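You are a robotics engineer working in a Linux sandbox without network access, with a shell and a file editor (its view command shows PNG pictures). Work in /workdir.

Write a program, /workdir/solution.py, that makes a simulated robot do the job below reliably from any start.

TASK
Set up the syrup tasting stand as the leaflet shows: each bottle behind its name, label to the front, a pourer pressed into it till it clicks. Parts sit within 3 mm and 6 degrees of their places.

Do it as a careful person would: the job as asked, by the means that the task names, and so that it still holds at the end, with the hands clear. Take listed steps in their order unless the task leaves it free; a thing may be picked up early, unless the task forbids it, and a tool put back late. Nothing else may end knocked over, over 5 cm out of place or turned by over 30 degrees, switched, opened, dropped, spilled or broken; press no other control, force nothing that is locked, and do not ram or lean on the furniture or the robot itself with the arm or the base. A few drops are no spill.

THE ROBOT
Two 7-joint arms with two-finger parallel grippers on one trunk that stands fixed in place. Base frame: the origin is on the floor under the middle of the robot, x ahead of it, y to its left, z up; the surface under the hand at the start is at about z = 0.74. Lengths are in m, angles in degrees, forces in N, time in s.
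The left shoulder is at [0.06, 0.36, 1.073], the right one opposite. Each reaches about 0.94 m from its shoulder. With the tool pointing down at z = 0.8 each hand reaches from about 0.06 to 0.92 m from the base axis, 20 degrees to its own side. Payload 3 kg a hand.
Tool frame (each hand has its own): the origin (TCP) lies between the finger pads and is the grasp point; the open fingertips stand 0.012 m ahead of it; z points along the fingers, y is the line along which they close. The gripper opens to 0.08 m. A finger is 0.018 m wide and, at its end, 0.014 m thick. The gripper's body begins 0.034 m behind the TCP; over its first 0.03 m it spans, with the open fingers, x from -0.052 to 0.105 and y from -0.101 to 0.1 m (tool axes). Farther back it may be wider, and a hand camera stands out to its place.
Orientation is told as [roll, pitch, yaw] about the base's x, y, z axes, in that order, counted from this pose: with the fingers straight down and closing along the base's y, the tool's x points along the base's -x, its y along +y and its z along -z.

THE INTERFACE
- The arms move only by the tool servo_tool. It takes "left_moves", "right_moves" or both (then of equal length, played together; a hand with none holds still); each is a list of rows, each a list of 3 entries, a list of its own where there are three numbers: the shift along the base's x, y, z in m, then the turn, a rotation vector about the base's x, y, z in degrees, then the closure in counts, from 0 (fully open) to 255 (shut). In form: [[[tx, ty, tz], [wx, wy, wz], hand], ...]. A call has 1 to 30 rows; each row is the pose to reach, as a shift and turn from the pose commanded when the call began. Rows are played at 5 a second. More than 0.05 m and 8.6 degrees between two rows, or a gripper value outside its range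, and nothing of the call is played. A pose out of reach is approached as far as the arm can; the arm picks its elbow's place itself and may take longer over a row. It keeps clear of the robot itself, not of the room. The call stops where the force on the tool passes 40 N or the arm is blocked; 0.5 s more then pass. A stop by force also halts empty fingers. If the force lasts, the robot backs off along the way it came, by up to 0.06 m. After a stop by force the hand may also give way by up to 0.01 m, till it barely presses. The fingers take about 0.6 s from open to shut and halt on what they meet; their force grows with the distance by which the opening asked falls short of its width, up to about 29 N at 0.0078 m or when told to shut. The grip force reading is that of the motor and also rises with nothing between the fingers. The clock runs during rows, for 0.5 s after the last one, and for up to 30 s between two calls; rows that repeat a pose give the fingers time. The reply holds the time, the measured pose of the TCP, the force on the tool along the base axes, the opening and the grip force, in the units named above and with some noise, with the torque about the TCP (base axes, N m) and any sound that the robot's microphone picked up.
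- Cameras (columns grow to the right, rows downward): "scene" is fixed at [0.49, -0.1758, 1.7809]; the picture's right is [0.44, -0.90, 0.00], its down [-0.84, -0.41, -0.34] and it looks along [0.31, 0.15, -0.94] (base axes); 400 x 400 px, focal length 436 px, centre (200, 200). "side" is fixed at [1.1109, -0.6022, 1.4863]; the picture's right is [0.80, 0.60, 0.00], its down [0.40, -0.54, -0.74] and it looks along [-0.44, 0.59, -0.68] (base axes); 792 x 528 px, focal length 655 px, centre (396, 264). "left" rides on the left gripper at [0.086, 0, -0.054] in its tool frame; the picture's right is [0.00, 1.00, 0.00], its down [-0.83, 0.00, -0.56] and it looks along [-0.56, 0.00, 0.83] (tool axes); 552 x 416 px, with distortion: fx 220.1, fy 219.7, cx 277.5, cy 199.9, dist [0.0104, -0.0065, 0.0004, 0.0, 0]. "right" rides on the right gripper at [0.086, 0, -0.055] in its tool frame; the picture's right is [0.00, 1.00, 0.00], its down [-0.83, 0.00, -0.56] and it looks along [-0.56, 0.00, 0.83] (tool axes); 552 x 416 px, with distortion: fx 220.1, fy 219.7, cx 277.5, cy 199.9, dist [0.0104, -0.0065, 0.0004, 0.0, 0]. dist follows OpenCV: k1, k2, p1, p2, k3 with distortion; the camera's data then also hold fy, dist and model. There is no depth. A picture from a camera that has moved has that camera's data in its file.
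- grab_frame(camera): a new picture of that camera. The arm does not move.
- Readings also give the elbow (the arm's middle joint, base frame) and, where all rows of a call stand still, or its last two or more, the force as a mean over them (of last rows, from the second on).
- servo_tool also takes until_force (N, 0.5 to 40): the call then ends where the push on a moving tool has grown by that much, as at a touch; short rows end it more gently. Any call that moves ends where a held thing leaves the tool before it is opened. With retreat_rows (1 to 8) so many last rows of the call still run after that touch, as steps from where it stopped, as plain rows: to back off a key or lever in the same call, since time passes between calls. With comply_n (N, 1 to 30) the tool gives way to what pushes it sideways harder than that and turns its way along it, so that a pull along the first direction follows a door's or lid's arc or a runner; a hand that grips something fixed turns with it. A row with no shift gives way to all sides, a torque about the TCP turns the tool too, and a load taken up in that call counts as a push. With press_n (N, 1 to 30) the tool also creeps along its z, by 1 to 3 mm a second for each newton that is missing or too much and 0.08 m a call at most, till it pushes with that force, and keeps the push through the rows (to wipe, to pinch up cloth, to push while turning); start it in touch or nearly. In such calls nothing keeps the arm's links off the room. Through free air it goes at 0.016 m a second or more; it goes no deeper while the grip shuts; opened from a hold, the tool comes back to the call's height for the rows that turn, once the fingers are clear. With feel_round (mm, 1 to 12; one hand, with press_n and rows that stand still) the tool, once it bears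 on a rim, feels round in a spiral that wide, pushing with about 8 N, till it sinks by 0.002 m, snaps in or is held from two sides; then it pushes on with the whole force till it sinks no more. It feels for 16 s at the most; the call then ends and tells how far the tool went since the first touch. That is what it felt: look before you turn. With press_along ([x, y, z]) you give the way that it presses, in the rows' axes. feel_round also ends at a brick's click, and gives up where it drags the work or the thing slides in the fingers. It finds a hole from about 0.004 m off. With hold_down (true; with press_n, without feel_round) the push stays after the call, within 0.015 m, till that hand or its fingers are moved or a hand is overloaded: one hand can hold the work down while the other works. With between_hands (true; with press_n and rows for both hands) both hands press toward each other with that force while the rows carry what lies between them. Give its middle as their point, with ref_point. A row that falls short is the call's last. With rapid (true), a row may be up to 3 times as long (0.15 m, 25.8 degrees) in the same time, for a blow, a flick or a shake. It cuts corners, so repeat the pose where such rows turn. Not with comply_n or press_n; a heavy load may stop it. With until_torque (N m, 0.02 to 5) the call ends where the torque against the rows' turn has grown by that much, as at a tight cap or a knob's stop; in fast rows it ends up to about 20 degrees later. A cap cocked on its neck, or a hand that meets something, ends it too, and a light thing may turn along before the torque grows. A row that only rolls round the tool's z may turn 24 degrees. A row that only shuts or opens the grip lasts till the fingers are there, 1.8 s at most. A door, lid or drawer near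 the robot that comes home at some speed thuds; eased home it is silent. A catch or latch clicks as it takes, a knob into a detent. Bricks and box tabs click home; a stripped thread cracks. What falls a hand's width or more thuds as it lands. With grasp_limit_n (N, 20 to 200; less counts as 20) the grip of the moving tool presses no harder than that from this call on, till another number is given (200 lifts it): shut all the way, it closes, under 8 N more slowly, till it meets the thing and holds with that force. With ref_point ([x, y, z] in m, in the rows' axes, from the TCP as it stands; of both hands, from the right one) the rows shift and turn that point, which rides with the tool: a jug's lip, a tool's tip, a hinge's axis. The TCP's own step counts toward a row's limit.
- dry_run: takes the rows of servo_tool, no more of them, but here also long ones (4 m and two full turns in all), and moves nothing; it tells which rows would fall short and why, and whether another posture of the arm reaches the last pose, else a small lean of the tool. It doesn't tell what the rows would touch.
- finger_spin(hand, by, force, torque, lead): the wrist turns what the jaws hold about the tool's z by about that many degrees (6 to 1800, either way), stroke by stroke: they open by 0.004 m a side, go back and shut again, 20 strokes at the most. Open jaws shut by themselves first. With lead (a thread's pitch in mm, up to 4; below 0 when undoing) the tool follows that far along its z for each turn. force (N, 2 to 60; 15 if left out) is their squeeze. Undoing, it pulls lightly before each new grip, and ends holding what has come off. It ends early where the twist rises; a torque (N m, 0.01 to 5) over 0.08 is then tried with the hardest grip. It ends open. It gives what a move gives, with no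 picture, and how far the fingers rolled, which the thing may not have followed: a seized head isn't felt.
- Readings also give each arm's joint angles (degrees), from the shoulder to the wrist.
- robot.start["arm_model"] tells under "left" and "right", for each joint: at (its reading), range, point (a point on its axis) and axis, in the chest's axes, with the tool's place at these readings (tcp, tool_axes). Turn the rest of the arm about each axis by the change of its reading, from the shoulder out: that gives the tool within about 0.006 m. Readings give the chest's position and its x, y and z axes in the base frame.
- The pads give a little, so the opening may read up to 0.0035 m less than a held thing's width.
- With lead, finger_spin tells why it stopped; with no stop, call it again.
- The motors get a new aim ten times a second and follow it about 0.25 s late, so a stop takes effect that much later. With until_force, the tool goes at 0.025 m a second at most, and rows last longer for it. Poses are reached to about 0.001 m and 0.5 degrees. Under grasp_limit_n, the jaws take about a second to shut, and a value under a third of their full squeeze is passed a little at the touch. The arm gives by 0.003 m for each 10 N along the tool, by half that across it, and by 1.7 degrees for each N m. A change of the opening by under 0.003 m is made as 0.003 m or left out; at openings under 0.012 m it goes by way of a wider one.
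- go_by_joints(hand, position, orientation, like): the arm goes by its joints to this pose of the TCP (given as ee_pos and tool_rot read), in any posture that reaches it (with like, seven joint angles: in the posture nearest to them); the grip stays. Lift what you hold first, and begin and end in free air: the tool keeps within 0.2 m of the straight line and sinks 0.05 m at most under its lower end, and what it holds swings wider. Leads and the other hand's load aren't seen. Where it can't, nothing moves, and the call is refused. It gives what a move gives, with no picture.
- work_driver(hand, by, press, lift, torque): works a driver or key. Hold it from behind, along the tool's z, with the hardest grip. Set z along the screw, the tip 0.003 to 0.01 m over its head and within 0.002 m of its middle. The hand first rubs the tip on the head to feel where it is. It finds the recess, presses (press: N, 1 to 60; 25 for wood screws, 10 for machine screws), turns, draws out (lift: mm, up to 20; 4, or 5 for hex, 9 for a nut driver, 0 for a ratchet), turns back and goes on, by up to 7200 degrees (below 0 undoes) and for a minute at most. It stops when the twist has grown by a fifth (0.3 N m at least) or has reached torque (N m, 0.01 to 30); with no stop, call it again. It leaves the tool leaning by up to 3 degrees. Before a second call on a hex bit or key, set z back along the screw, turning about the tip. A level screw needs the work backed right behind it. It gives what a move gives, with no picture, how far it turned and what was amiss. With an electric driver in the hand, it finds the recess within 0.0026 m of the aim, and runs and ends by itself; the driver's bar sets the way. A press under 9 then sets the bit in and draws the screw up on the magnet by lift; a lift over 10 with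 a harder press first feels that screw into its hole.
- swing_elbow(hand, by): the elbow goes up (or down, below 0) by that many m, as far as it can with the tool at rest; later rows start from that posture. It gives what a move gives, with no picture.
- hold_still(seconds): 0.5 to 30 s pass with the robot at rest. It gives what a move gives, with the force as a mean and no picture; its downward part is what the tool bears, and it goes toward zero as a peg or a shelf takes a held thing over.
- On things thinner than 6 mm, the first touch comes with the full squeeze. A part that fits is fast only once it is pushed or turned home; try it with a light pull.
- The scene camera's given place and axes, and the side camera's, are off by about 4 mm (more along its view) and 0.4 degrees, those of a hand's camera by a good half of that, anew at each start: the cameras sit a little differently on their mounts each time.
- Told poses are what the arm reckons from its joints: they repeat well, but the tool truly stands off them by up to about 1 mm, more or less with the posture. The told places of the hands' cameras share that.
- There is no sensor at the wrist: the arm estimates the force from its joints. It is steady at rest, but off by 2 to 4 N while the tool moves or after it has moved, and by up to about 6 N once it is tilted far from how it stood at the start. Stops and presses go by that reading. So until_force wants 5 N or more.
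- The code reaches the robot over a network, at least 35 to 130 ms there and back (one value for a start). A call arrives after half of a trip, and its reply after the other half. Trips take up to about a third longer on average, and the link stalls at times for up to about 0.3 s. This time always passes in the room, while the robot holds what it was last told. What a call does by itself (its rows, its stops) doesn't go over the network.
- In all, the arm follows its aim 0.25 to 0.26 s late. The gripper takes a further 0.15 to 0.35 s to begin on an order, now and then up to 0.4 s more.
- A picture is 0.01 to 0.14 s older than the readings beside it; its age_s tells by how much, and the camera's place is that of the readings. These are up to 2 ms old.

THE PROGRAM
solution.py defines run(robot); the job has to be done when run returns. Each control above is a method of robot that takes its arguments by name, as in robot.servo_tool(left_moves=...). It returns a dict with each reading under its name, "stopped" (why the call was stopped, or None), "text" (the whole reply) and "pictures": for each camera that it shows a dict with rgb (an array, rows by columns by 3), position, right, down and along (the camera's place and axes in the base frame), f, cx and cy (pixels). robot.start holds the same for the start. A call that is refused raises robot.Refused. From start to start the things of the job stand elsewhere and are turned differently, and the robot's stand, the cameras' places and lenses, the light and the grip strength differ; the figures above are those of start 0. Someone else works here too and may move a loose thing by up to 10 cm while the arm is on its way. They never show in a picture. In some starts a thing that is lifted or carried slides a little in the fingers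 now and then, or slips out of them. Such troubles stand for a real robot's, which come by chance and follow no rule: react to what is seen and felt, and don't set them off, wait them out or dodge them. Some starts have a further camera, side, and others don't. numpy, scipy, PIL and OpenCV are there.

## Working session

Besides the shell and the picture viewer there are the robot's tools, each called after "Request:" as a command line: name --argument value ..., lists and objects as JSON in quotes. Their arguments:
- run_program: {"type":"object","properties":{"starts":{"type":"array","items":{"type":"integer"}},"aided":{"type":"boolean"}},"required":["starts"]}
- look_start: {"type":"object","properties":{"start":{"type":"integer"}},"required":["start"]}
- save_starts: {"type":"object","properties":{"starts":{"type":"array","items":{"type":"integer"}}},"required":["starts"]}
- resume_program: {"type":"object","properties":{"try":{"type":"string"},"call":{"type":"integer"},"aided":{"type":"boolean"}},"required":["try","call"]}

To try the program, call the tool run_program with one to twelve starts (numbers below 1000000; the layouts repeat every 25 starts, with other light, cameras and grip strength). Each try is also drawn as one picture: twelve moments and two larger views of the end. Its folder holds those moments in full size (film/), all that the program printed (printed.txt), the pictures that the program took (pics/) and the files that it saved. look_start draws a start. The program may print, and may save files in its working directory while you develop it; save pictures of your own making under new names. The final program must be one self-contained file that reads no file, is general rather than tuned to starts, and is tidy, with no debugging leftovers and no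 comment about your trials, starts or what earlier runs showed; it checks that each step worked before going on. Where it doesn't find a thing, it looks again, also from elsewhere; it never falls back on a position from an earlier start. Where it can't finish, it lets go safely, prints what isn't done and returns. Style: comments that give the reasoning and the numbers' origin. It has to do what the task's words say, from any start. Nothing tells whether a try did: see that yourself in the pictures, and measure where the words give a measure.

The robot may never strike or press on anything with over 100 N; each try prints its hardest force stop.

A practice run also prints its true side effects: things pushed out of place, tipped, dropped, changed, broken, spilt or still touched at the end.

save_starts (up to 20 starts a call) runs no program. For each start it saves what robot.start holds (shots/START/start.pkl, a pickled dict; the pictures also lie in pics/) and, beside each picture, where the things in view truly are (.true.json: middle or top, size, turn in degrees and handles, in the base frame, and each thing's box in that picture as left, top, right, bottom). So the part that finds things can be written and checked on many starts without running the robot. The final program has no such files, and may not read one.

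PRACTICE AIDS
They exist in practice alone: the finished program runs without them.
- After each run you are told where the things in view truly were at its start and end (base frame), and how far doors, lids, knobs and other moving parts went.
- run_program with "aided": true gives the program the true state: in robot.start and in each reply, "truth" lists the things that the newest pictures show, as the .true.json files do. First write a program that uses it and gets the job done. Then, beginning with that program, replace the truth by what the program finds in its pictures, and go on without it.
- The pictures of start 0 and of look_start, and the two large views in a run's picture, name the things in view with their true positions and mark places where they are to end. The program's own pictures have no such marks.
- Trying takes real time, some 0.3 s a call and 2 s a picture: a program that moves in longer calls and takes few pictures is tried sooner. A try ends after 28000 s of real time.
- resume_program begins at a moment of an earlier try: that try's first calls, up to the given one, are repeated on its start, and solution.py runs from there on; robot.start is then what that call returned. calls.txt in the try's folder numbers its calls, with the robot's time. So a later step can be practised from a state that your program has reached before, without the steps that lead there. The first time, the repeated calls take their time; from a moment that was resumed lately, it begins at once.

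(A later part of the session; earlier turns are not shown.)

```bash
cd /workdir && cat src/50_hand.py; sed -n 1,250p src/60_plan.py
```

```text
# ---------------------------------------------------------------- the arms

TOOL_DOWN = np.diag([-1.0, 1.0, -1.0, 1.0])
# The hand cameras' places and axes in the tool frame, as the robot tells them.
MOUNTS = {'left': (85.5, 0, -54.3), 'right': (85.6, 0, -55.5)}
MOUNT_AXES = np.array([[0, -0.8268, -0.5625, 0], [1, 0, 0, 0], [0, -0.5625, 0.8268, 0], [0, 0, 0, 1]])
WIDE = 80.0
ABOVE_BOTTLES = TABLE + 115
STAND_OFF = ABOVE_BOTTLES + 12  # the TCP's least height for a first look at a thing to take
TOUCH = 7.0  # N; the force reading wanders by up to 4 N on the move


class Setback(Exception):
    """Something did not go as planned; looking again may put it right."""


def tool_pose(at, yaw=0.0, pitch=0.0, roll=0.0):
    """Fingers down, then leaning about the line of closing (pitch) or across it (roll), then turned."""
    return standing(*at, yaw) @ frame(turn=(roll, pitch, 0)) @ TOOL_DOWN


def way_up(tool):
    """The steepest way that slides the fingers along what is between them."""
    return square_to(tool[:3, 1], Z)


class Hand(Part):
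    """One arm with its gripper and camera. What it carries is held by `jaws`, which take up any slide."""

    def __init__(self, robot, name):
        super().__init__(name, None)
        self.robot, self.side = robot, 1 if name == 'left' else -1
        self.shoulder = 1000 * np.add(robot.start['arm_model'][name]['point'][0], robot.start['chest position'])
        self.camera, self.mount = Camera(3.0, 0.25), frame(MOUNTS[name]) @ MOUNT_AXES
        self.jaws, self.load, self.grasp = Part('jaws', None, np.eye(4), self), None, None
        self.park = tool_pose((530, 560 * self.side, 1050))
        self.clicked = False
        self._read(robot.start)
        self.aim, self.asked = self.pose, self.opening

    def _read(self, reply):
        roll, pitch, yaw = reply[f'{self.name}_tool_rot']
        self.put(standing(*1000 * np.array(reply[f'{self.name}_ee_pos']), yaw)
                 @ frame(turn=pitch * Y) @ frame(turn=roll * X) @ TOOL_DOWN)
        self.opening, self.push = 1000 * reply[f'{self.name}_grip_width'], reply[f'{self.name}_force'][2]
        self.elbow = 1000 * np.array(reply[f'{self.name}_elbow'])
        self.clicked |= any(line.startswith('heard') and ('snap' in line or 'click' in line)
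                            for line in reply['text'].splitlines())

    def _arm(self, poses):
        """Where the wrist lies, how the forearm points and the last joint's angle, with the elbow at its top.

        From the robot's arm model: the wrist is 207 behind the TCP and 88 to the side that the forearm
        comes from; the links are 327 and 393 long, and the forearm's axis is 12 steeper than its link."""
        axes = poses[:, :3, 2]
        flanges = poses[:, :3, 3] - 207 * axes
        forearms = (flanges - self.shoulder) * (1, 1, 0)
        for _ in range(5):
            wrists = flanges - 88 * square_to(axes, forearms)
            reach, length = unit(wrists - self.shoulder), norm(wrists - self.shoulder)[:, None]
            bend = np.arccos(np.clip((length ** 2 + 393 ** 2 - 327 ** 2) / (2 * 393 * length), -1, 1)) + np.radians(12)
            forearms = reach * np.cos(bend) - square_to(reach, Z) * np.sin(bend)
        x, y, _ = np.einsum('pi,pij->jp', forearms, poses[:, :3, :3])
        return wrists, forearms, wrap(self.side * np.degrees(np.arctan2(-y, -x)) + 45) - 45

    def strain(self, poses):
        """0 for an easy pose, toward 1 near the arm's limits, infinite beyond them."""
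        poses = np.reshape(poses, (-1, 4, 4))
        (wrists, forearms, twists), axes = self._arm(poses), poses[:, :3, 2]
        strain = np.max([
            (norm(wrists - self.shoulder) - 685) / 25,  # stretched out, the arm is 719 long
            (np.abs(twists + 45) - 130) / 17,  # the last joint spans -209 to 119, less what the elbow's swing takes
            (25 - angle(forearms, axes)) / 15,  # with the tool in line with the forearm, the wrist flips
            (angle(square_to(forearms, axes), square_to(forearms, -Z)) - 80) / 30], 0)  # the forearm's roll
        return np.where(strain > 1, np.inf, np.maximum(strain, 0))

    def effort(self, poses):
        """The cost of working at each of the poses, with room to rise from them."""
        lean = angle(poses[:, :3, 2], -Z)
        raised = poses.copy()
        raised[:, 2, 3] = np.maximum(poses[:, 2, 3] + 55, STAND_OFF)
        strain = np.maximum(self.strain(poses), self.strain(raised))
        return np.where(lean < 70, 0.5 * (lean / 20) ** 1.5 + 1.2 * strain, np.inf)

    def body(self, poses, opening):
        """The boxes of fingers, hand, wrist and forearm at each of the poses."""
        return (finger_boxes(opening) + HAND).at(poses) + self.forearm(poses)

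    def forearm(self, poses):
        poses = np.reshape(poses, (-1, 4, 4))
        wrists, forearms, _ = self._arm(poses)

        def at_wrists(back, up):
            frames = poses.copy()
            frames[:, :3] = np.stack([back, np.cross(up, back), up, wrists], 2)
            return frames

        return (WRIST.at(at_wrists(square_to(poses[:, :3, 2], -forearms), -poses[:, :3, 2]))
                + FOREARMS[self.name].at(at_wrists(-forearms, square_to(forearms, Z))))

    def coordinates(self, pose):
        """A pose as x, y, z, yaw, pitch and roll, with the yaw unwound to suit the last joint."""
        upright = pose @ TOOL_DOWN
        lean = unit(np.cross(upright[2, :3], Z)) * lean_of(upright)
        x, y, _ = pose[:3, 3] - self.shoulder
        roughly = np.degrees(np.arctan2(y, x)) + self.side * self._arm(pose[None])[2][0]
        yaw = roughly + wrap(yaw_of(upright @ frame(turn=-lean)) - roughly)
        return np.array([*pose[:3, 3], yaw, lean[1], lean[0]])

    @staticmethod
    def between(start, end, step, turn, ease=False):
        """Poses from one set of coordinates to another, at most a step and a turn apart."""
        count = int(np.ceil(max(norm(end[:3] - start[:3]) / step, np.abs(end[3:] - start[3:]).sum() / turn, 1)))
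        # Half steps at both ends spare the load a jerk.
        shares = np.r_[(np.arange(count) + 0.5) / count, 1] if ease else (np.arange(count) + 1) / count
        return [tool_pose(at[:3], *at[3:]) for at in start + shares[:, None] * (end - start)]

    def play(self, poses, **options):
        """Pass through the poses, five a second. False if the arm was stopped or fell short."""
        closure = int(np.clip(round(255 * (1 - self.asked / WIDE)), 0, 255))
        for first in range(0, len(poses), 22):
            chunk = poses[first:first + 22]
            rows = [[((pose - self.aim)[:3, 3] / 1000).tolist(), rotation_vector(pose @ inverse(self.aim)).tolist(),
                     closure] for pose in chunk]
            width, reply = self.opening, self.robot.servo_tool(**{f'{self.name}_moves': rows}, **options)
            self._read(reply)
            # A press holds the tool back by 3 mm for each 10 N; more than that is a shortfall.
            behind = norm((self.pose - chunk[-1])[:3, 3]) > 7 + 0.4 * abs(self.push)
            self.aim = self.pose if reply['stopped'] or behind else chunk[-1]
            if self.load and (self.opening < width - 2.5 or 'left the tool' in (reply['stopped'] or '')):
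                # The arm runs on for about three rows before a slip stops it.
                row = norm((np.array(chunk) - self.pose)[:, :3, 3]).argmin()
                self._slipped(chunk[max(row - 3, 0)])
            if reply['stopped'] or behind:
                return False
        return True

    def _slipped(self, tool):
        """The fingers have either shut on nothing, or caught the part at another place."""
        self._read(self.robot.hold_still(seconds=1))
        if self.opening > 1.5:
            raise Setback(f'the {self.load.name} slid through the fingers')
        dropped, self.load = self.load, None
        dropped.put(flat(tool @ inverse(self.pose) @ dropped.pose))
        dropped.lost = True
        raise Setback(f'the {dropped.name} slipped out of the fingers')

    def carry(self, part, pose):
        """Note that a part is in the fingers. The jaws' z points the way in which it would slide."""
        down, across = -way_up(self.pose), self.pose[:3, 1]
        jaws = self.pose.copy()
        jaws[:3, :3] = np.stack([np.cross(across, down), across, down], 1)
        self.jaws.put(jaws, self)
        part.put(pose, self.jaws)
        self.load = part

    @property
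    def parked(self):
        return norm((self.pose - self.park)[:3, 3]) < 10

    @property
    def carried(self):
        """The boxes of the load in the tool frame."""
        return self.load.boxes.at(inverse(self.pose)) if self.load else Boxes()

    def go(self, pose, step=40.0, turn=7.5, **options):
        """Go straight to a pose and settle there."""
        poses = self.between(self.coordinates(self.aim), self.coordinates(pose), step, turn, ease=True)
        return self.play(poses + poses[-1:], **options)

    def press(self, force, **options):
        """Push straight down with a force for two seconds, then take the load off again."""
        self.play([self.aim] * 10, press_n=force, press_along=[0, 0, -1], **options)
        self.ease_off()

    def ease_off(self):
        """Take the spring out of the arm, which gives 0.3 mm for each newton."""
        for _ in range(3):
            self.aim = self.pose
            if self.push > 3:
                self.play([shifted(self.aim, 0.3 * (self.push - 1) * Z)] * 2)

    def raise_elbow(self):
        """The elbow wanders sideways as the hand turns; the model of the forearm has it at the top."""
        sideways = unit(np.cross(Z, self._arm(self.pose[None])[0][0] - self.shoulder))
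        for _ in range(3):
            if abs((self.elbow - self.shoulder) @ sideways) > 70:
                self._read(self.robot.swing_elbow(hand=self.name, by=0.2))
                self.aim = self.pose

    def grip(self, opening):
        self.asked = opening
        self.play([self.aim])

    def look(self):
        """A picture from the hand's camera, which also tells the tool's pose at that moment."""
        picture = self.robot.grab_frame(camera=self.name)['pictures'][self.name]
        view = View(picture, self.camera)
        self.aim = self.local = view.told @ inverse(self.mount)
        view.hide((finger_boxes(self.opening) + BODY_EDGE).grown(1.5).at(self.pose))
        return view

    def calibrate(self, view):
        """The open pads stand at known places in their own camera's picture, which ties the camera to the TCP."""
        pads = Part('pads', pads_shape(), view.told @ inverse(self.mount))
        fit([view.unhidden()], [pads], {pads: (0.1, 0.1, 0.1, 0.05, 0.05, 0.05)}, [self.camera], (4, 3, 2, 2))


# ---------------------------------------------------------------- planning


class Grasp:
    """A way to hold a part: the tool's pose in the part's frame, the opening before and after, and a cost."""

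    def __init__(self, hold, opening, width, cost=0.0, stiff=True, tip=np.eye(4), flush=False):
        self.hold, self.opening, self.width, self.cost = hold, opening, width, cost
        self.stiff = stiff  # other grasps only serve to set a part down on the bare table
        self.tip = tip  # how the closing fingers tip the part over first
        self.flush = flush  # the fingertips have to go right down to what the part lies on


def dip(pitch):
    """How much lower than before a fingertip's corner comes when the tool leans."""
    return 9 * abs(np.sin(np.radians(pitch))) + 12 * (np.cos(np.radians(pitch)) - 1)


def grasps_from_above(name):
    """Leaning the tool about the line of closing adds reach and leaves the part upright."""
    slight, around, product = range(-20, 21, 10), range(0, 360, 30), itertools.product
    if name.endswith('bottle'):
        # The flat sides give a stiff hold. The neck suits any yaw, but the bottle can swing in it.
        return ([Grasp(tool_pose(69 * Z, yaw, pitch), 52, 38.5) for yaw, pitch in product(SQUARE, slight)]
                + [Grasp(tool_pose(95 * Z, yaw, pitch), 34, 20.8, 3, False) for yaw, pitch in product(around, slight)])
    if name == 'pourer':
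        # By the spout, the fingertips stand on the collar and press it home.
        return ([Grasp(tool_pose((41.5 + dip(pitch)) * Z, yaw, pitch), 16, 6)
                 for yaw, pitch in product((90, 270), slight)]
                + [Grasp(tool_pose(30 * Z, yaw), 33, 20.5, 2.5) for yaw in around])
    if name == 'post':
        return [Grasp(tool_pose(z * Z, yaw, pitch), 32, 17.5, (z - 152) / 50)
                for z, yaw, pitch in product((152, 163), SQUARE, range(-30, 31, 10))]
    if name == 'drip grid':
        # Leaning across the line of closing grips it askew, which is still good enough to bring it nearer.
        holds = list(product(range(-60, 61, 30), (0, 180), slight))
        return ([Grasp(tool_pose((x, 0, 20 + dip(pitch)), yaw, pitch), 42, 29.4, (x / 45) ** 2)
                 for x, yaw, pitch in holds]
                + [Grasp(tool_pose((x, 0, 21 + dip(pitch)), yaw, pitch, roll), 39, 30.5, 1.1 + (x / 45) ** 2, False)
                   for (x, yaw, pitch), roll in product(holds, (-11, 11))])
    if name == 'sign':
        # For more reach the sign is leant toward the robot, rest and all, about the rest's front edge.
        return [Grasp(tool_pose((x, 0, 42), yaw), 30 + 1.5 * lean, 3.5, (lean / 20) ** 1.5 + (x / 40) ** 2,
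                      tip=frame((0, -22, -5), lean * X) @ frame((0, 22, 5)))
                for x, yaw, lean in product((-40, 0, 40), (0, 180), (0, 6, 12, 17, 22))]
    # The base is slid by a rib between two pockets, an end wall, or the wall behind a pocket.
    walls = ([(x, 6, 90, 27, 15, 0) for x in (-84, -28, 28, 84)] + [(x, 6, 90, 40, 27.4, 0) for x in (-146, 146)]
             + [(x, 47, 0, 54, 41.5, 1.5) for x in POCKETS])
    return [Grasp(tool_pose((x, y, 28 + dip(pitch)), yaw + flip, pitch), opening, width, cost + (x / 110) ** 2)
            for (x, y, yaw, opening, width, cost), flip, pitch in product(walls, (0, 180), slight)]


def grasps_from_aside(name, pose):
    """For a part that has fallen over into that pose. Held at about 45 degrees, it can be stood up in one turn."""
    across_y, across_x = (0, 180), (90, 270)
    around = np.degrees(np.arctan2(pose[2, 1], pose[2, 0])) + np.add.outer(across_y, (0, -15, 15, -30, 30)).ravel()
    # Where it can be held: a pose on its axis, the width, the yaws, how far the TCP may be off the axis, and a cost.
    places = {
        'bottle': [(frame(z * Z), *hold) for z, *hold in (
            (62, 38.5, SQUARE, (4, 24), 0), (38, 38.5, SQUARE, (4, 24), 0.5), (90, 20.8, around, (2, 9), 3))],
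        'pourer': [(frame(18 * Z), 20.5, around, (1.5, 9), 0), (frame(38 * Z), 6, around, (2, 9), 2),
                   (frame((0, -3, 31), 90 * Y), 61, across_x, (2, 9), 2)],
        'post': [(frame((87.5 + z) * Z), 17.5, SQUARE, (3, 14), abs(z) / 30) for z in (0, -30, 30, -70, 70)],
        'grid': [(frame((x, 0, 8), 90 * Y), *side, abs(x) / 60) for x in (0, -50, 50, -100, 100)
                 for side in ((29.4, across_y, (7, 14)), (16, across_x, (6, 20)))],
        'sign': [(frame((x, 0, 30), 90 * Y), *side, abs(x) / 60) for x in (-40, 40, -80, 80, -120, 120)
                 for side in ((3.5, across_y, (12, 28)), (60, across_x, (12.5, 16)))]}
    grasps = []
    for place, width, yaws, (least, most), cost in places.get(name.split()[-1], ()):
        for yaw, pitch, side, spare in itertools.product(yaws, (30, 45, 65, 90, 115, 135), (-1, 1), (18, 10)):
            turned = place @ standing(0, 0, 0, yaw)
            hold, out = turned @ tool_pose(0 * X, 0, side * pitch), side * turned[:3, 0]
            if angle((pose @ hold)[:3, 2], -Z) < 70:
                sunk = TABLE + 2.2 - finger_boxes(width + spare).at(pose @ hold).limits()[0, 2]
                # Where something is in the way, the fingers reach less deep or open less wide.
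                for offset in np.arange(max(least, sunk / max(pose[2, :3] @ out, 0.1)), most, (most - least) / 3):
                    grasps.append(Grasp(shifted(hold, offset * out), width + spare, width,
                                        cost + (offset / most) ** 2 + 0.6 * (spare < 18), False,
                                        flush=name == 'sign' and width == 60))
    if name == 'pourer':
        # Jaws that come askew turn so light and short a part square as they close.
        for grasp, skew in itertools.product([g for g in grasps if g.opening == 38.5], (-40, -20, 20, 40)):
            tip = frame(18 * Z, skew * pose[2, :3]) @ frame(-18 * Z)
            grasps.append(Grasp(grasp.hold, 42, grasp.width, grasp.cost + abs(skew) / 15, False, tip))
    return grasps


class Seat:
    """A place for one of some parts, `depth` down in its holder; `turns` are the yaws at which it is right."""

    def __init__(self, name, parts, holder, local, depth, turns=(0,)):
        self.name, self.parts, self.holder = name, parts, holder
        self.local, self.depth, self.turns = local, depth, turns

    def pose(self, turn=0):
        return (self.holder.pose if self.holder else np.eye(4)) @ self.local @ standing(0, 0, 0, turn)

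    @property
    def part(self):
        return next((part for part in self.parts if part.seat is self), None)


Move = collections.namedtuple('Move', 'cost hand part grasp seat turn')
AWKWARD = 3.0  # the cost from which a move is worth a detour
HOVER = 22.0  # clearance above a part before taking it, and of a carried part above its seat


def backed_off(tool, boxes, way):
    """The tool, moved that way till its fingertips are well clear of the boxes."""
    return shifted(tool, (((boxes.corners() - tool[:3, 3]) @ way).max() + 12 + HOVER) * way)


class Planner:
    """Chooses grasps and ways that the arms can reach and that touch nothing."""

    def __init__(self, scene, hands):
        self.scene, self.hands = scene, hands
        names, base = {part.name for part in (scene.base, *scene.kit)}, scene.base
        self.from_above = {name: grasps_from_above(name) for name in names}
        self.random = np.random.default_rng(0)
        # Parts that cannot stand by themselves go back into their holders when they have to be put down.
        self.homes = {part: Seat(f'the {part.name} in its holder', [], part.holder, part.local,
                                 part.holder.shape.boxes.limits()[1, 2] - part.local[2, 3], (0, 180))
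                      for part in scene.kit if part.holder}
        # The leaflet's steps, in their order.
        self.steps = [
            [Seat('the drip grid in its trough', [scene.grid], base, standing(0, -43.5, 21), 5, (0, 180))],
            [Seat(f'the {bottle.name} in its pocket', [bottle], base, standing(x, 6, 13), 13)
             for bottle, x in zip(scene.bottles, POCKETS)],
            [Seat(f'a pourer in the {bottle.name}', scene.pourers, bottle, standing(0, 0, 83.5), 14.5)
             for bottle in scene.bottles],
            [Seat(f'the {side} post in its socket', scene.posts, base, standing(x, 50, 6), 20, (0, 180))
             for side, x in zip(('left', 'right'), SOCKETS)],
            [Seat('the sign in the posts', [scene.sign], base, standing(0, 50, 153), 28, (0, 180))]]

    def open_seats(self):
        """The empty seats of the first step that has any."""
        return next((seats for step in self.steps if (seats := [seat for seat in step if not seat.part])), [])

    def to_rescue(self):
        """The fallen parts that are due or lie close to something, the uppermost first: it may lie on the others."""
        due = [part for seat in self.open_seats() for part in seat.parts]
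        parts = [part for part in self.scene.astray() if part in due or part.boxes.gap(self.scene.obstacles(part)) < 20]
        return sorted(parts, key=lambda part: -part.boxes.limits()[:, 2].sum())

    def other(self, hand):
        return self.hands[hand is self.hands[0]]

    def carrier(self, part):
        return next((hand for hand in self.hands if part.within(hand)), None)

    def above(self, part, pose, tool):
        """The tool backed off from a part in that pose: along the fingers if it is in the air, else upward."""
        return backed_off(tool, part.shape.boxes.at(pose), -tool[:3, 2] if self.carrier(part) else way_up(tool))

    def pick_poses(self, part, grasp):
        """The tool at the grasp, and backed off from it."""
        low = part.pose @ grasp.tip @ grasp.hold
        return low, self.above(part, part.pose @ grasp.tip, low)

    def clearance(self, hand, grasp, low, high, own, others):
        """The room, up to 8, that the open hand has on its way down. The `own` boxes need only be missed."""
        body = hand.body([low + share * (high - low) for share in (0, 0.25, 0.5, 1)], grasp.opening)
        gap = body.gap(others, 8.0)
        return gap if gap < 2 or body.gap(own, 1.0) > (0.5 if grasp.stiff else -2) else 0.0

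    def ways_to_hold(self, part):
        """Hands and grasps for a part; for one that is carried, those that it is held with."""
        if hand := self.carrier(part):
            return {hand: [Grasp(inverse(part.pose) @ hand.pose, min(hand.opening + 12, WIDE), hand.opening,
                                 stiff=hand.grasp.stiff)]}
        odd = grasps_from_aside(part.name, part.pose) if part in self.scene.astray() else []
        return dict.fromkeys(self.hands, self.from_above[part.name] + odd)

    def ways_to_take(self, part):
        """Those of the ways to hold a part that there is reach and room for where it is."""
        others, ways = self.scene.obstacles(part) + TABLE_TOP, self.ways_to_hold(part)
        for hand, grasps in ways.items():
            if not part.within(hand):
                efforts = hand.effort(part.pose @ [grasp.tip @ grasp.hold for grasp in grasps])
                ways[hand] = [grasp for grasp, effort in zip(grasps, efforts) if np.isfinite(effort)
                              and self.clearance(hand, grasp, *self.pick_poses(part, grasp), part.boxes, others) >= 2]
        return {hand: grasps for hand, grasps in ways.items() if grasps}

    def best_move(self, part, seat, ways=None):
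        """The cheapest way to bring a part to a seat, or None."""
        options, held = [], self.carrier(part)
        for (hand, grasps), turn in itertools.product((ways or self.ways_to_hold(part)).items(), seat.turns):
            holds, tips = np.array([grasp.hold for grasp in grasps]), np.array([grasp.tip for grasp in grasps])
            efforts = hand.effort(seat.pose(turn) @ holds) + (0 if held else hand.effort(part.pose @ tips @ holds))
            options += [Move(grasp.cost + effort + turn / 600, hand, part, grasp, seat, turn)
                        for grasp, effort in zip(grasps, efforts)
                        if np.isfinite(effort) and (grasp.stiff or not seat.holder)]
        # The part itself, and the surface that it stands in, may come nearer than other things.
        best, near = None, seat.holder.boxes if seat.holder else Boxes()
        others = self.scene.obstacles(part, exactly=seat.holder) + TABLE_TOP
        for move in sorted(options, key=lambda move: move.cost):
            if best and move.cost >= best.cost:
                break
            hand, grasp, target = move.hand, move.grasp, seat.pose(move.turn)
            low = target @ grasp.hold
            gap = self.clearance(hand, grasp, low, shifted(low, (seat.depth + HOVER) * Z),
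                                 near + (Boxes() if held else part.shape.boxes.at(target)), others)
            if gap >= 2 and not held:
                gap = min(gap, self.clearance(hand, grasp, *self.pick_poses(part, grasp), near + part.boxes, others))
            cost = move.cost + 1.5 * ramp(gap, 6, 2)
            if gap >= 2 and (not best or cost < best.cost):
                best = move._replace(cost=cost)
        return best

    def can_take(self, part):
        return self.best_move(part, Seat('where it is', [], None, part.pose, 0)) is not None

    def next_move(self, seats):
        """An easy move for one of the seats, or else the least hard. With the seats that are furthest from
        the parts filled first, no part has to be carried over another."""
        best, store = None, np.mean([part.pose[:3, 3] for seat in seats for part in seat.parts if not part.seat], 0)
        for seat in sorted(seats, key=lambda seat: -norm(seat.pose()[:3, 3] - store)):
            for part in (part for part in seat.parts if part.known and not part.seat):
                move = self.best_move(part, seat)
                if move and move.cost < 1.2:
                    return move
                if move and (not best or move.cost < best.cost):
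                    best = move
        return best

    @contextlib.contextmanager
    def imagining(self):
        """Whatever is changed in the scene meanwhile is put back."""
        saved = [dict(vars(part)) for part in self.scene.parts]
        try:
            yield
        finally:
            for part, state in zip(self.scene.parts, saved):
                vars(part).update(state)

    def set_aside(self, part, keep_free=Boxes(), rest=np.eye(4), onward=None, near=None):
        """A move to a free spot on the table, where the part is to rest in the given pose at any yaw.

        If it is to go on from there, `onward` gives the move for that, or None."""
        scene, rated, ways = self.scene, [], self.ways_to_take(part)
        spots = np.array(list(itertools.product(np.arange(scene.front_edge + 40, 820, 20), range(-560, 561, 20))))
        others = scene.obstacles(part) + scene.hazards() + keep_free
        low, high = part.shape.boxes.at(rest).limits()
        footprint = [(x, y, 0) for x, y in itertools.product(*np.linspace(low[:2], high[:2], 5).T)]
        for yaw in range(0, 360, 45):
            turned = standing(0, 0, TABLE, yaw)
            points = spots[:, None] + apply(turned, footprint)[:, :2]
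            room = np.minimum(others.room(points), scene.beyond_edge().room(points) + 10).min(1)
```

```bash
cd /workdir && sed -n 251,620p src/60_plan.py
```

```text
            costs = (norm(spots - (near or part.pose[:2, 3])) / 300 + np.abs(spots[:, 0] - 640) / 200
                     + 2 * ramp(room, 60, 30) + self.random.uniform(0, 0.2, len(spots)))
            rated += [(costs[k], shifted(turned @ rest, (*spots[k], 0))) for k in np.nonzero(room > 30)[0]]
        rated.sort(key=lambda entry: entry[0])

        def moves():
            # The best spots are much alike, so the search spreads out ever faster.
            for rank in np.unique(np.geomspace(1, len(rated), 160).astype(int)):
                cost, pose = rated[rank - 1]
                if move := self.best_move(part, Seat('a free spot', [], None, pose, 0), ways):
                    with self.imagining():
                        part.put(pose)
                        then = onward() if onward else move._replace(cost=0)
                    if then:
                        yield move._replace(cost=cost + move.cost + then.cost)

        return min(itertools.islice(moves(), 20 if ways and rated else 0), key=lambda move: move.cost, default=None)

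    def detour(self, part, seat):
        """A move that sets a part down where it is easier to take to its seat."""
        def onward():
            move = self.best_move(part, seat)
            return move if move and move.cost < AWKWARD else None

        return self.set_aside(part, onward=onward)

    def put_right(self, part, ways=None):
        """A move that brings a fallen or carried part to an open seat, or None."""
        moves = [self.best_move(part, seat, ways) for seat in self.open_seats() if part in seat.parts]
        return min(filter(None, moves), key=lambda move: move.cost, default=None)

    def put_away(self, part):
        """A move that gets a fallen or carried part upright in a safe place, or None."""
        return self.best_move(part, self.homes[part]) if part in self.homes else self.set_aside(part)

    def lay_aside(self, part):
        """A move that lays a part on the open table, where it can be taken in other ways and by either hand."""
        # Fingers that reach below the part have to let go of it a little above the table.
        rests = (shifted(part.shape.lying(part.pose), height * Z) for height in (0, 5, 10))
        return first(self.set_aside(part, part.boxes.grown(30), rest, near=(640, 0)) for rest in rests)

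    def takers(self, part, giver):
        """The grasps with which the other hand could take a part from the giver and go on, with their costs."""
        taker, rated = self.other(giver), []
        with self.imagining():
            part.put(part.pose, giver)
            for grasp in (grasp for grasp in self.from_above[part.name] if grasp.stiff and grasp.tip[2, 2] == 1):
                if part not in self.homes:
                    rated.append((grasp.cost + lean_of(grasp.hold @ TOOL_DOWN) / 20, grasp))
                elif move := self.put_right(part, {taker: [grasp]}):
                    rated.append((move.cost, grasp))
                elif move := self.best_move(part, self.homes[part], {taker: [grasp]}):
                    rated.append((move.cost + AWKWARD, grasp))
        return rated

    def meeting(self, part):
        """How to pass a part from hand to hand: the giver's move into the air and the taker's grasp, or None."""
        scene, pairs = self.scene, []
        for giver, grasps in self.ways_to_take(part).items():
            costs = [grasp.cost for grasp in grasps] + giver.effort(
                part.pose @ [grasp.tip @ grasp.hold for grasp in grasps])
            pairs += [(min(costs[k], 20) + cost, giver, grasps[k], taken)
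                      for cost, taken in self.takers(part, giver) for k in np.argsort(costs)[:150]]
        # Low over the bare table and well inside its edge, a part comes to least harm if it slips.
        spots = np.array(list(itertools.product(scene.front_edge + np.arange(60, 260, 60), range(-300, 301, 100),
                                                TABLE + np.arange(150, 340, 60))))
        others = scene.obstacles(part) + TABLE_TOP
        risks = ((spots[:, 2] - TABLE) / 150 + norm(spots - part.pose[:3, 3]) / 400
                 + ramp(scene.obstacles(part).room(spots[:, :2]), 120, 20) + ramp(spots[:, 0] - scene.front_edge, 160, 40))
        turns = [tool_pose((0, 0, 0), *angles) @ TOOL_DOWN
                 for angles in itertools.product((-30, 0, 30), (-20, 0), (-12, 0, 12))]
        places = (np.array([frame(spot) for spot in spots])[:, None] @ turns).reshape(-1, 4, 4)

        def plans():
            for cost, giver, held, taken in sorted(pairs, key=lambda pair: pair[0]):
                taker, holds = self.other(giver), (held.hold, taken.hold)
                # Each hand comes or goes along its fingers, and is wide open at the far end.
                ways = [[hold + share * (backed_off(hold, part.shape.boxes, -hold[:3, 2]) - hold)
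                         for share in (0, 0.2, 0.5, 1)] for hold in holds]
                tools = [(finger_boxes(grasp.opening) + HAND).at(way) + finger_boxes(WIDE).at(way[-1])
                         for grasp, way in zip((held, taken), ways)]
                gap = min(tools[0].gap(tools[1], 8), HAND.at(holds[0]).gap(HAND.at(holds[1])) / 3)
                if gap < 2 or angle(held.hold[:3, 2], taken.hold[:3, 2]) > 115:
                    continue
                # The two tools lean alike, each away from its own arm.
                up = -unit(held.hold[:3, 2] + taken.hold[:3, 2])
                left = square_to(up, giver.side * (apply(held.hold, -150 * Z) - apply(taken.hold, -150 * Z)))
                level = np.eye(4)
                level[:3, :3] = np.cross(left, up), left, up
                poses = places @ level @ frame(-(held.hold + taken.hold)[:3, 3] / 2)
                costs = np.repeat(risks, len(turns)) + giver.effort(poses @ holds[0]) + taker.effort(poses @ holds[1])
                for k in (k for k in np.argsort(costs)[:300] if np.isfinite(costs[k])):
                    arms = [hand.forearm(poses[k] @ way[::3]) for hand, way in zip((giver, taker), ways)]
                    bodies = [arm + tool.at(poses[k]) for arm, tool in zip(arms, tools)]
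                    if min((bodies[0] + bodies[1] + part.shape.boxes.at(poses[k])).gap(others),
                           arms[0].gap(bodies[1]), arms[1].gap(bodies[0])) >= 30:
                        yield Move(cost + costs[k] + 2 * ramp(gap, 6, 2), giver, part, held,
                                   Seat('the air', [], None, poses[k], 0), 0), taken
                        break

        return min(itertools.islice(plans(), 30), key=lambda plan: plan[0].cost, default=None)

    def make_room(self, part):
        """A move that takes away one of the things that keep the fingers from a part, or None."""
        scene, moves = self.scene, {}
        with self.imagining():
            for other in sorted(scene.kit, key=lambda other: other.boxes.gap(part.boxes, 120)):
                if other is part or len(scene.members(other)) > 1 or other.boxes.gap(part.boxes, 120) == 120:
                    continue
                # What is due anyway goes to its seat. Only a bottle or the grid can wait on the table.
                if other not in self.homes:
                    back = other.seat and functools.partial(self.best_move, other, other.seat)
                    moves[other] = self.set_aside(other, part.boxes.grown(100), onward=back)
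                elif not other.seat and other not in scene.unread:
                    moves[other] = self.put_right(other)
            # The nearest things are thought away till there is room; the last of them has to go.
            for other in filter(moves.get, moves):
                other.lost = True
                if self.ways_to_take(part):
                    return moves[other]
        return None

    def stroke(self, part):
        """How shut fingertips can drag a part to where it can be taken: part, hand, tool and shift; or None."""
        scene, random, bulk = self.scene, self.random, part.shape.boxes.halves.prod(1).argmax()
        others, pose, half = scene.obstacles(part) + TABLE_TOP, part.boxes.poses[bulk], part.boxes.halves[bulk]
        draws = random.uniform((-0.95, 0, -60, -40), (0.95, 360, 60, 40), (6000, 4))
        tools = np.array([tool_pose(apply(pose, share * (half - half.min()) * (half == half.max())) + half.min() * Z,
                                    *angles) for share, *angles in draws])
        # It is the fingertips' lowest corner or edge that has to come down on the part.
        tips = np.c_[np.clip(-5 * tools[:, 2, :2], -1, 1) * (8, 13), np.full(len(tools), 12)]
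        tools[:, :3, 3] -= np.einsum('pij,pj->pi', tools[:, :3, :3], tips)
        costs = np.abs(draws[:, 0]) + np.abs(draws[:, 3]) / 20 + [hand.effort(tools) for hand in self.hands]
        tried = ((self.hands[h], tools[k]) for h, k in zip(*np.unravel_index(np.argsort(costs, None), costs.shape))
                 if np.isfinite(costs[h, k]))
        options, fallback = list(itertools.islice(
            ((hand, tool) for hand, tool in tried if hand.body([tool, shifted(tool, 25 * Z)], 0).gap(others) >= 2
             and hand.body(shifted(tool, 50 * Z), WIDE).gap(others) >= 6), 80)), None
        middle, lying = part.boxes.limits().mean(0), part.shape.laid(part.pose)
        sinks = max(0, (middle - part.shape.boxes.at(lying).limits().mean(0))[2]) * Z
        # It can be drawn over a block that it rests on.
        under = [other for other in (scene.pourer_block, scene.post_block, scene.rest)
                 if other.boxes.gap(part.boxes) < 1 < sinks[2]]
        passed = together(other.boxes for other in scene.parts if other.known and other not in (part, *under))
        for length, heading in itertools.product((50, 90, 140, 200, 25), random.permutation(range(0, 360, 20))):
            shift = apply(standing(0, 0, 0, heading), length * X)
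            shifts, end = np.array([frame(share * shift) for share in np.linspace(0, 1, 9)]), shifted(lying, shift)
            boxes = part.shape.boxes.at(end)
            if (boxes.gap(scene.obstacles(part)) < 3 or boxes.gap(scene.beyond_edge()) < 20
                    or part.boxes.at(shifts).gap(passed) < min(part.boxes.gap(passed), 0) - 2):
                continue
            ways = ((hand, np.array([*shifts @ tool, shifted(tool, shift - sinks)])) for hand, tool in options)
            stroke = first((part, hand, way[0], shift) for hand, way in ways
                           if np.isfinite(hand.strain(way)).all() and hand.body(way, 0).gap(others) >= 1.5)
            with self.imagining():
                part.put(end)
                if stroke and sum(map(len, self.ways_to_take(part).values())) >= 10:
                    return stroke
            # Any other place is at least a new chance.
            fallback = fallback or stroke
        return fallback

    def rehearse(self, limit=np.inf):
        """The cost of the rest of the job. A seat out of reach counts the more, the sooner it is due."""
        cost, loose = 0.0, self.scene.loose()
        with self.imagining():
            while cost < limit and (seats := self.open_seats()):
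                move = self.next_move(seats)
                if not move:
                    seat = seats[0]
                    part = next(part for part in seat.parts if not part.seat)
                    # A part that can be taken at all can be set aside and taken anew.
                    spare = part.lost or part in loose and self.can_take(part)
                    part.put(seat.pose())
                    move = spare and self.best_move(part, seat)
                    cost += 2.5 if move else 30 if cost else 100
                if move:
                    part, seat, cost = move.part, move.seat, cost + move.cost
                part.put(seat.pose(), seat.holder, seat)
        return cost

    def slides(self):
        """A lattice of base poses (x, y, yaw), the effort of sliding there, and each one's predecessor."""
        scene, here = self.scene, self.scene.base.pose
        axes = [at + step * np.arange(min(0, (low - at) // step), max(0, (high - at) // step) + 1)
                for at, step, low, high in ((here[0, 3], 12, scene.front_edge + 70, 930), (here[1, 3], 12, -270, 200),
                                            (wrap(yaw_of(here) + 90) - 90, 6, -200, 20))]
        lattice = np.stack(np.meshgrid(*axes, indexing='ij'), -1)
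        footprint = np.array(list(itertools.product(np.linspace(-160, 160, 13), np.linspace(-68, 68, 6), [0])))
        spots = lattice[..., None, :2] + [apply(standing(0, 0, 0, yaw), footprint)[:, :2] for yaw in axes[2]]
        # Fixed things have to be passed; loose ones can be set aside first. A corner may overhang a little.
        fixed = np.minimum(scene.obstacles(scene.base, *scene.loose()).room(spots),
                           scene.beyond_edge().at(frame(-40 * X)).room(spots)).min(-1)
        loose = together(part.boxes for part in scene.loose()).room(spots).min(-1)
        toll = 1 + (22 / np.maximum(fixed, 0.5)) ** 3 + 4 * ramp(loose, 25, 10)
        index, links = np.arange(toll.size).reshape(toll.shape), []
        for step in itertools.product((-1, 0, 1), repeat=3):
            ends = [index[tuple(slice(max(0, k * sign), size + min(0, k * sign)) for k, size in zip(step, toll.shape))]
                    for sign in (-1, 1)]
            links.append(np.reshape([12 * norm(np.array(step)) * toll.ravel()[ends[1]], *ends], (3, -1)))
        weights, *ends = np.hstack(links)
        start = norm(lattice - (*here[:2, 3], wrap(yaw_of(here) + 90) - 90)).argmin()
        graph = coo_matrix((weights, np.array(ends, int)), (toll.size, toll.size))
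        return lattice.reshape(-1, 3), *dijkstra(graph, indices=start, return_predecessors=True)

    def base_way(self):
        """Poses through which to slide the base so that the rest of the job is easier, and what is in their way."""
        scene, base = self.scene, self.scene.base
        places, efforts, previous = self.slides()
        xs, ys, yaws = places.T
        cos, sin = np.cos(np.radians(yaws)), np.sin(np.radians(yaws))
        # At the end the base has to lie wholly on the table, best with a strip before it to catch what may fall.
        strips = xs - 160 * np.abs(cos) - 68 * np.abs(sin) - scene.front_edge
        costs = 2 + efforts / 400 + np.maximum(8 - strips, 0) + 3 * ramp(strips, 80, 0)
        # For a first ranking, both arms should reach every pocket with the tool upright.
        ranks = costs + sum((np.maximum(np.hypot(xs + cos * x - hand.shoulder[0], ys + sin * x - hand.shoulder[1])
                                        - 775, 0) / 60) ** 1.5 for x in POCKETS for hand in self.hands)
        best, takeable = (self.rehearse(), None), set(filter(self.can_take, scene.loose()))
        for _ in range(25):
            goal = ranks.argmin()
            ranks[norm(places - places[goal]) < 25] = np.inf
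            nodes = [goal]
            while previous[nodes[0]] >= 0:
                nodes.insert(0, previous[nodes[0]])
            way = [standing(x, y, TABLE, yaw) for x, y, yaw in places[nodes]]
            swept = base.shape.boxes.at(way)
            blockers = [part for part in scene.loose()
                        if swept.gap(part.boxes) < min(12, base.boxes.gap(part.boxes) - 1)]
            if len(way) < 2 or swept.gap(scene.obstacles(base, *scene.loose())) < 2 or not takeable >= {*blockers}:
                continue
            with self.imagining():
                for part in blockers:
                    part.lost = True
                if sum(len(leg) for _, _, leg in self.handles(way)) == len(way) - 1:
                    base.put(way[-1])
                    cost = costs[goal] + self.rehearse(best[0] - costs[goal])
                    best = min(best, (cost, (way, blockers)), key=lambda entry: entry[0])
        return best[1]

    def handles(self, way):
        """Split the base's way into legs, each with the hand and grasp that get furthest along it."""
        base = self.scene.base
        others, poses, legs = self.scene.obstacles(base), np.array(way), []
        load = together(part.boxes for part in self.scene.members(base) if part is not base).at(inverse(base.pose))
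        while len(poses) > 1 and len(legs) < 3:
            options = []
            for hand, grasp in itertools.product(self.hands, self.from_above[base.name]):
                efforts = np.maximum.accumulate(hand.effort(poses @ grasp.hold))
                options += [(grasp.cost + 1.6 * efforts[end] + 4 * (end < len(poses) - 1) - 6 * end / len(poses),
                             end, hand, grasp) for end in range(len(poses) - 1, 0, -3) if np.isfinite(efforts[end])]
            for _, end, hand, grasp in sorted(options, key=lambda option: option[0])[:80]:
                tools = poses[:end + 1] @ grasp.hold
                if hand.body(grasp.hold, grasp.opening).gap(load) >= 3 and hand.body(
                        [*tools, shifted(tools[0], 40 * Z)], grasp.opening).gap(others) >= 8:
                    break
            else:
                break
            legs.append((hand, grasp, poses[1:end + 1]))
            poses = poses[end:]
        return legs

    def in_the_way(self, hand):
        """The boxes of the other hand, unless it stands aside."""
        other = self.other(hand)
        return Boxes() if other.parked else other.body(other.pose, other.opening)

    def ways(self, hand, goal):
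        """Ways worth trying from where the hand is to a goal, as lists of coordinates."""
        random, (a, b) = self.random, map(hand.coordinates, (hand.aim, goal))

        def level(at, z, lean=1, pull=0):
            return np.r_[at[:2] + pull * unit(hand.shoulder[:2] - at[:2]), z, at[3], lean * at[4:]]

        yield [a, b]
        # Up, across and down. A long turn is easier on the wrist with the tool upright, and nearer to the shoulder.
        for top, (lean, pull) in itertools.product(max(a[2], b[2]) + np.arange(0, 260, 20),
                                                   ((1, 0), (0.5, 0), (0, 0), (0.5, 60), (0, 60), (0, 120))):
            yield [a, level(a, top, lean, pull), level(b, top, lean, pull), b]
            if pull:
                yield [a, level(a, top), level(a, top, lean, pull), level(b, top, lean, pull), level(b, top), b]
        # A leaning hand comes and goes best along its fingers.
        for out, back in itertools.product((0, 60, 120), (0, 60, 120, 200)):
            yield [a, a - np.r_[out * hand.aim[:3, 2], 0, 0, 0], b - np.r_[back * goal[:3, 2], 0, 0, 0], b]
        for count, low in itertools.product((1, 2) * 150, (False, True) if hand.load else (False,)):
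            vias = a + np.sort(random.uniform(-0.2, 1.2, (count, 6)).clip(0, 1), 0) * (b - a)
            vias += random.normal(0, (60, 45, 0, 15, 0, 0), (count, 6))
            vias[:, 2] += random.uniform(0, 200)
            vias[:, 4:] *= min(1, random.uniform(0, 3))
            if low:
                # Round things rather than over them, rising only next to the goal.
                z = min(a[2], b[2]) + max(0, random.uniform(-30, 70))
                vias = [level(a, max(a[2], z)), *(level(via, z) for via in vias),
                        level(vias[-1], max(b[2], z)), level(b, max(b[2], z))]
            yield [a, *vias, b]

    def route(self, hand, goal, margin):
        """The best of many tried ways that keeps the margin, as tool poses; None if none does."""
        start, carried = hand.aim, hand.carried
        obstacles = self.scene.obstacles(hand) + self.scene.hazards() + self.in_the_way(hand) + TABLE_TOP

        def room(poses):
            return (hand.body(poses, hand.opening if hand.load else WIDE) + carried.at(poses)).gap(obstacles, margin)

        def near_ends(points):
            return [(norm(offsets) < 40) | (norm(offsets[:, :2]) < 1)
                    for offsets in (points - end[:3, 3] for end in (start, goal))]

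        at_ends = room([start]), room([goal])
        if at_ends[1] < 2:
            return None
        hanging, rated = min(start[2, 3] - carried.at(start).corners()[..., 2].min(initial=start[2, 3] - 12), 200), []
        for way in self.ways(hand, goal):
            way = np.array([way[0], *(b for a, b in itertools.pairwise(way) if norm(b - a) > 0.01)])
            legs = np.diff(way, axis=0)
            points = way[:-1, None, :3] + legs[:, None, :3] * np.linspace(0.05, 0.95, 10)[:, None]
            x, _, z = (points - hanging * Z).T
            # The lower a load is carried, and the further from the table's edge, the less harm a fall does.
            # An empty hand stays above the bottles' height instead, since someone may move one at any time.
            risk = ((z - TABLE) / 40 * (1 + ramp(x - self.scene.front_edge, 170, 50)) if hand.load
                    else 3 * ramp(z, ABOVE_BOTTLES, ABOVE_BOTTLES - 15) * norm(unit(legs[:, :3])[:, :2]))
            cost = (1 + risk.mean(0)) @ norm(legs[:, :3]) + np.abs(legs[:, 3:]).sum() + 40 * len(legs)
            rated.append((cost, way, points.reshape(-1, 3)))
        for _, way, points in sorted(rated, key=lambda entry: entry[0]):
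            # A quick test of the lowest point alone rules most ways out.
            if obstacles.grown(margin - 1).contain(points[~np.any(near_ends(points), 0)] - hanging * Z).any():
                continue
            poses = np.array([start, *(pose for leg in itertools.pairwise(way) for pose in hand.between(*leg, 12, 5))])
            reached = np.isfinite(hand.strain(poses))
            # Next to its ends and straight above them, a way cannot be asked to have more room than they have.
            wanted = np.minimum(*(np.where(near, least, margin)
                                  for near, least in zip(near_ends(poses[:, :3, 3]), at_ends)))
            if reached[reached.argmax():].all() and all(
                    room(poses[wanted == least]) >= least - 0.5 for least in np.unique(wanted)[::-1]):
                return [tool_pose(at[:3], *at[3:]) for at in way[1:]] or [goal]
        return None

    def vantages(self, points, normal, hands, earlier):
        """Hands and tool poses from which the points would show well, facing `normal`, the best first."""
        middle, rated = np.mean(points, 0), []
        obstacles = self.scene.obstacles(*hands) + TABLE_TOP
        # What the points lie in does not hide them.
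        hides = ~obstacles.cut(middle, middle[None] + 0.01)[0]
        for hand, yaw, pitch, height, slant in itertools.product(
                hands, range(0, 360, 20), (0, 20), (140, 190, 250, 320), (15, 28, 40)):
            eye = apply(standing(*middle + height * Z, yaw), -height * np.tan(np.radians(slant + pitch)) * X)
            pose = tool_pose((0, 0, 0), yaw, -pitch)
            pose[:3, 3] = eye - apply(pose, hand.mount[:3, 3])
            if not hand.strain(pose)[0] < 0.7:
                continue
            x, y, z = apply(inverse(pose @ hand.mount), points).T
            # The part of the picture that the fingers leave free.
            shown = (np.abs(x) < 1.1 * z) & (y < 0.22 * z) & (y > -0.8 * z)
            shown &= ~(obstacles.cut(eye, points) & hides).any(1)
            facing = unit(eye - middle) @ normal
            novelty = min([ramp(norm(eye - other), 0, 200) for other in earlier], default=1)
            score = shown.mean() ** 2 * novelty * min(facing, 0.65) / (norm(eye - middle) + 200)
            rated.append((score, hand, pose))
        obstacles += self.scene.hazards()
        for score, hand, pose in sorted(rated, key=lambda entry: -entry[0]):
            if score > 0 and (hand.body(pose, WIDE) + hand.carried.at(pose)).gap(obstacles) >= 20:
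                yield hand, pose
```

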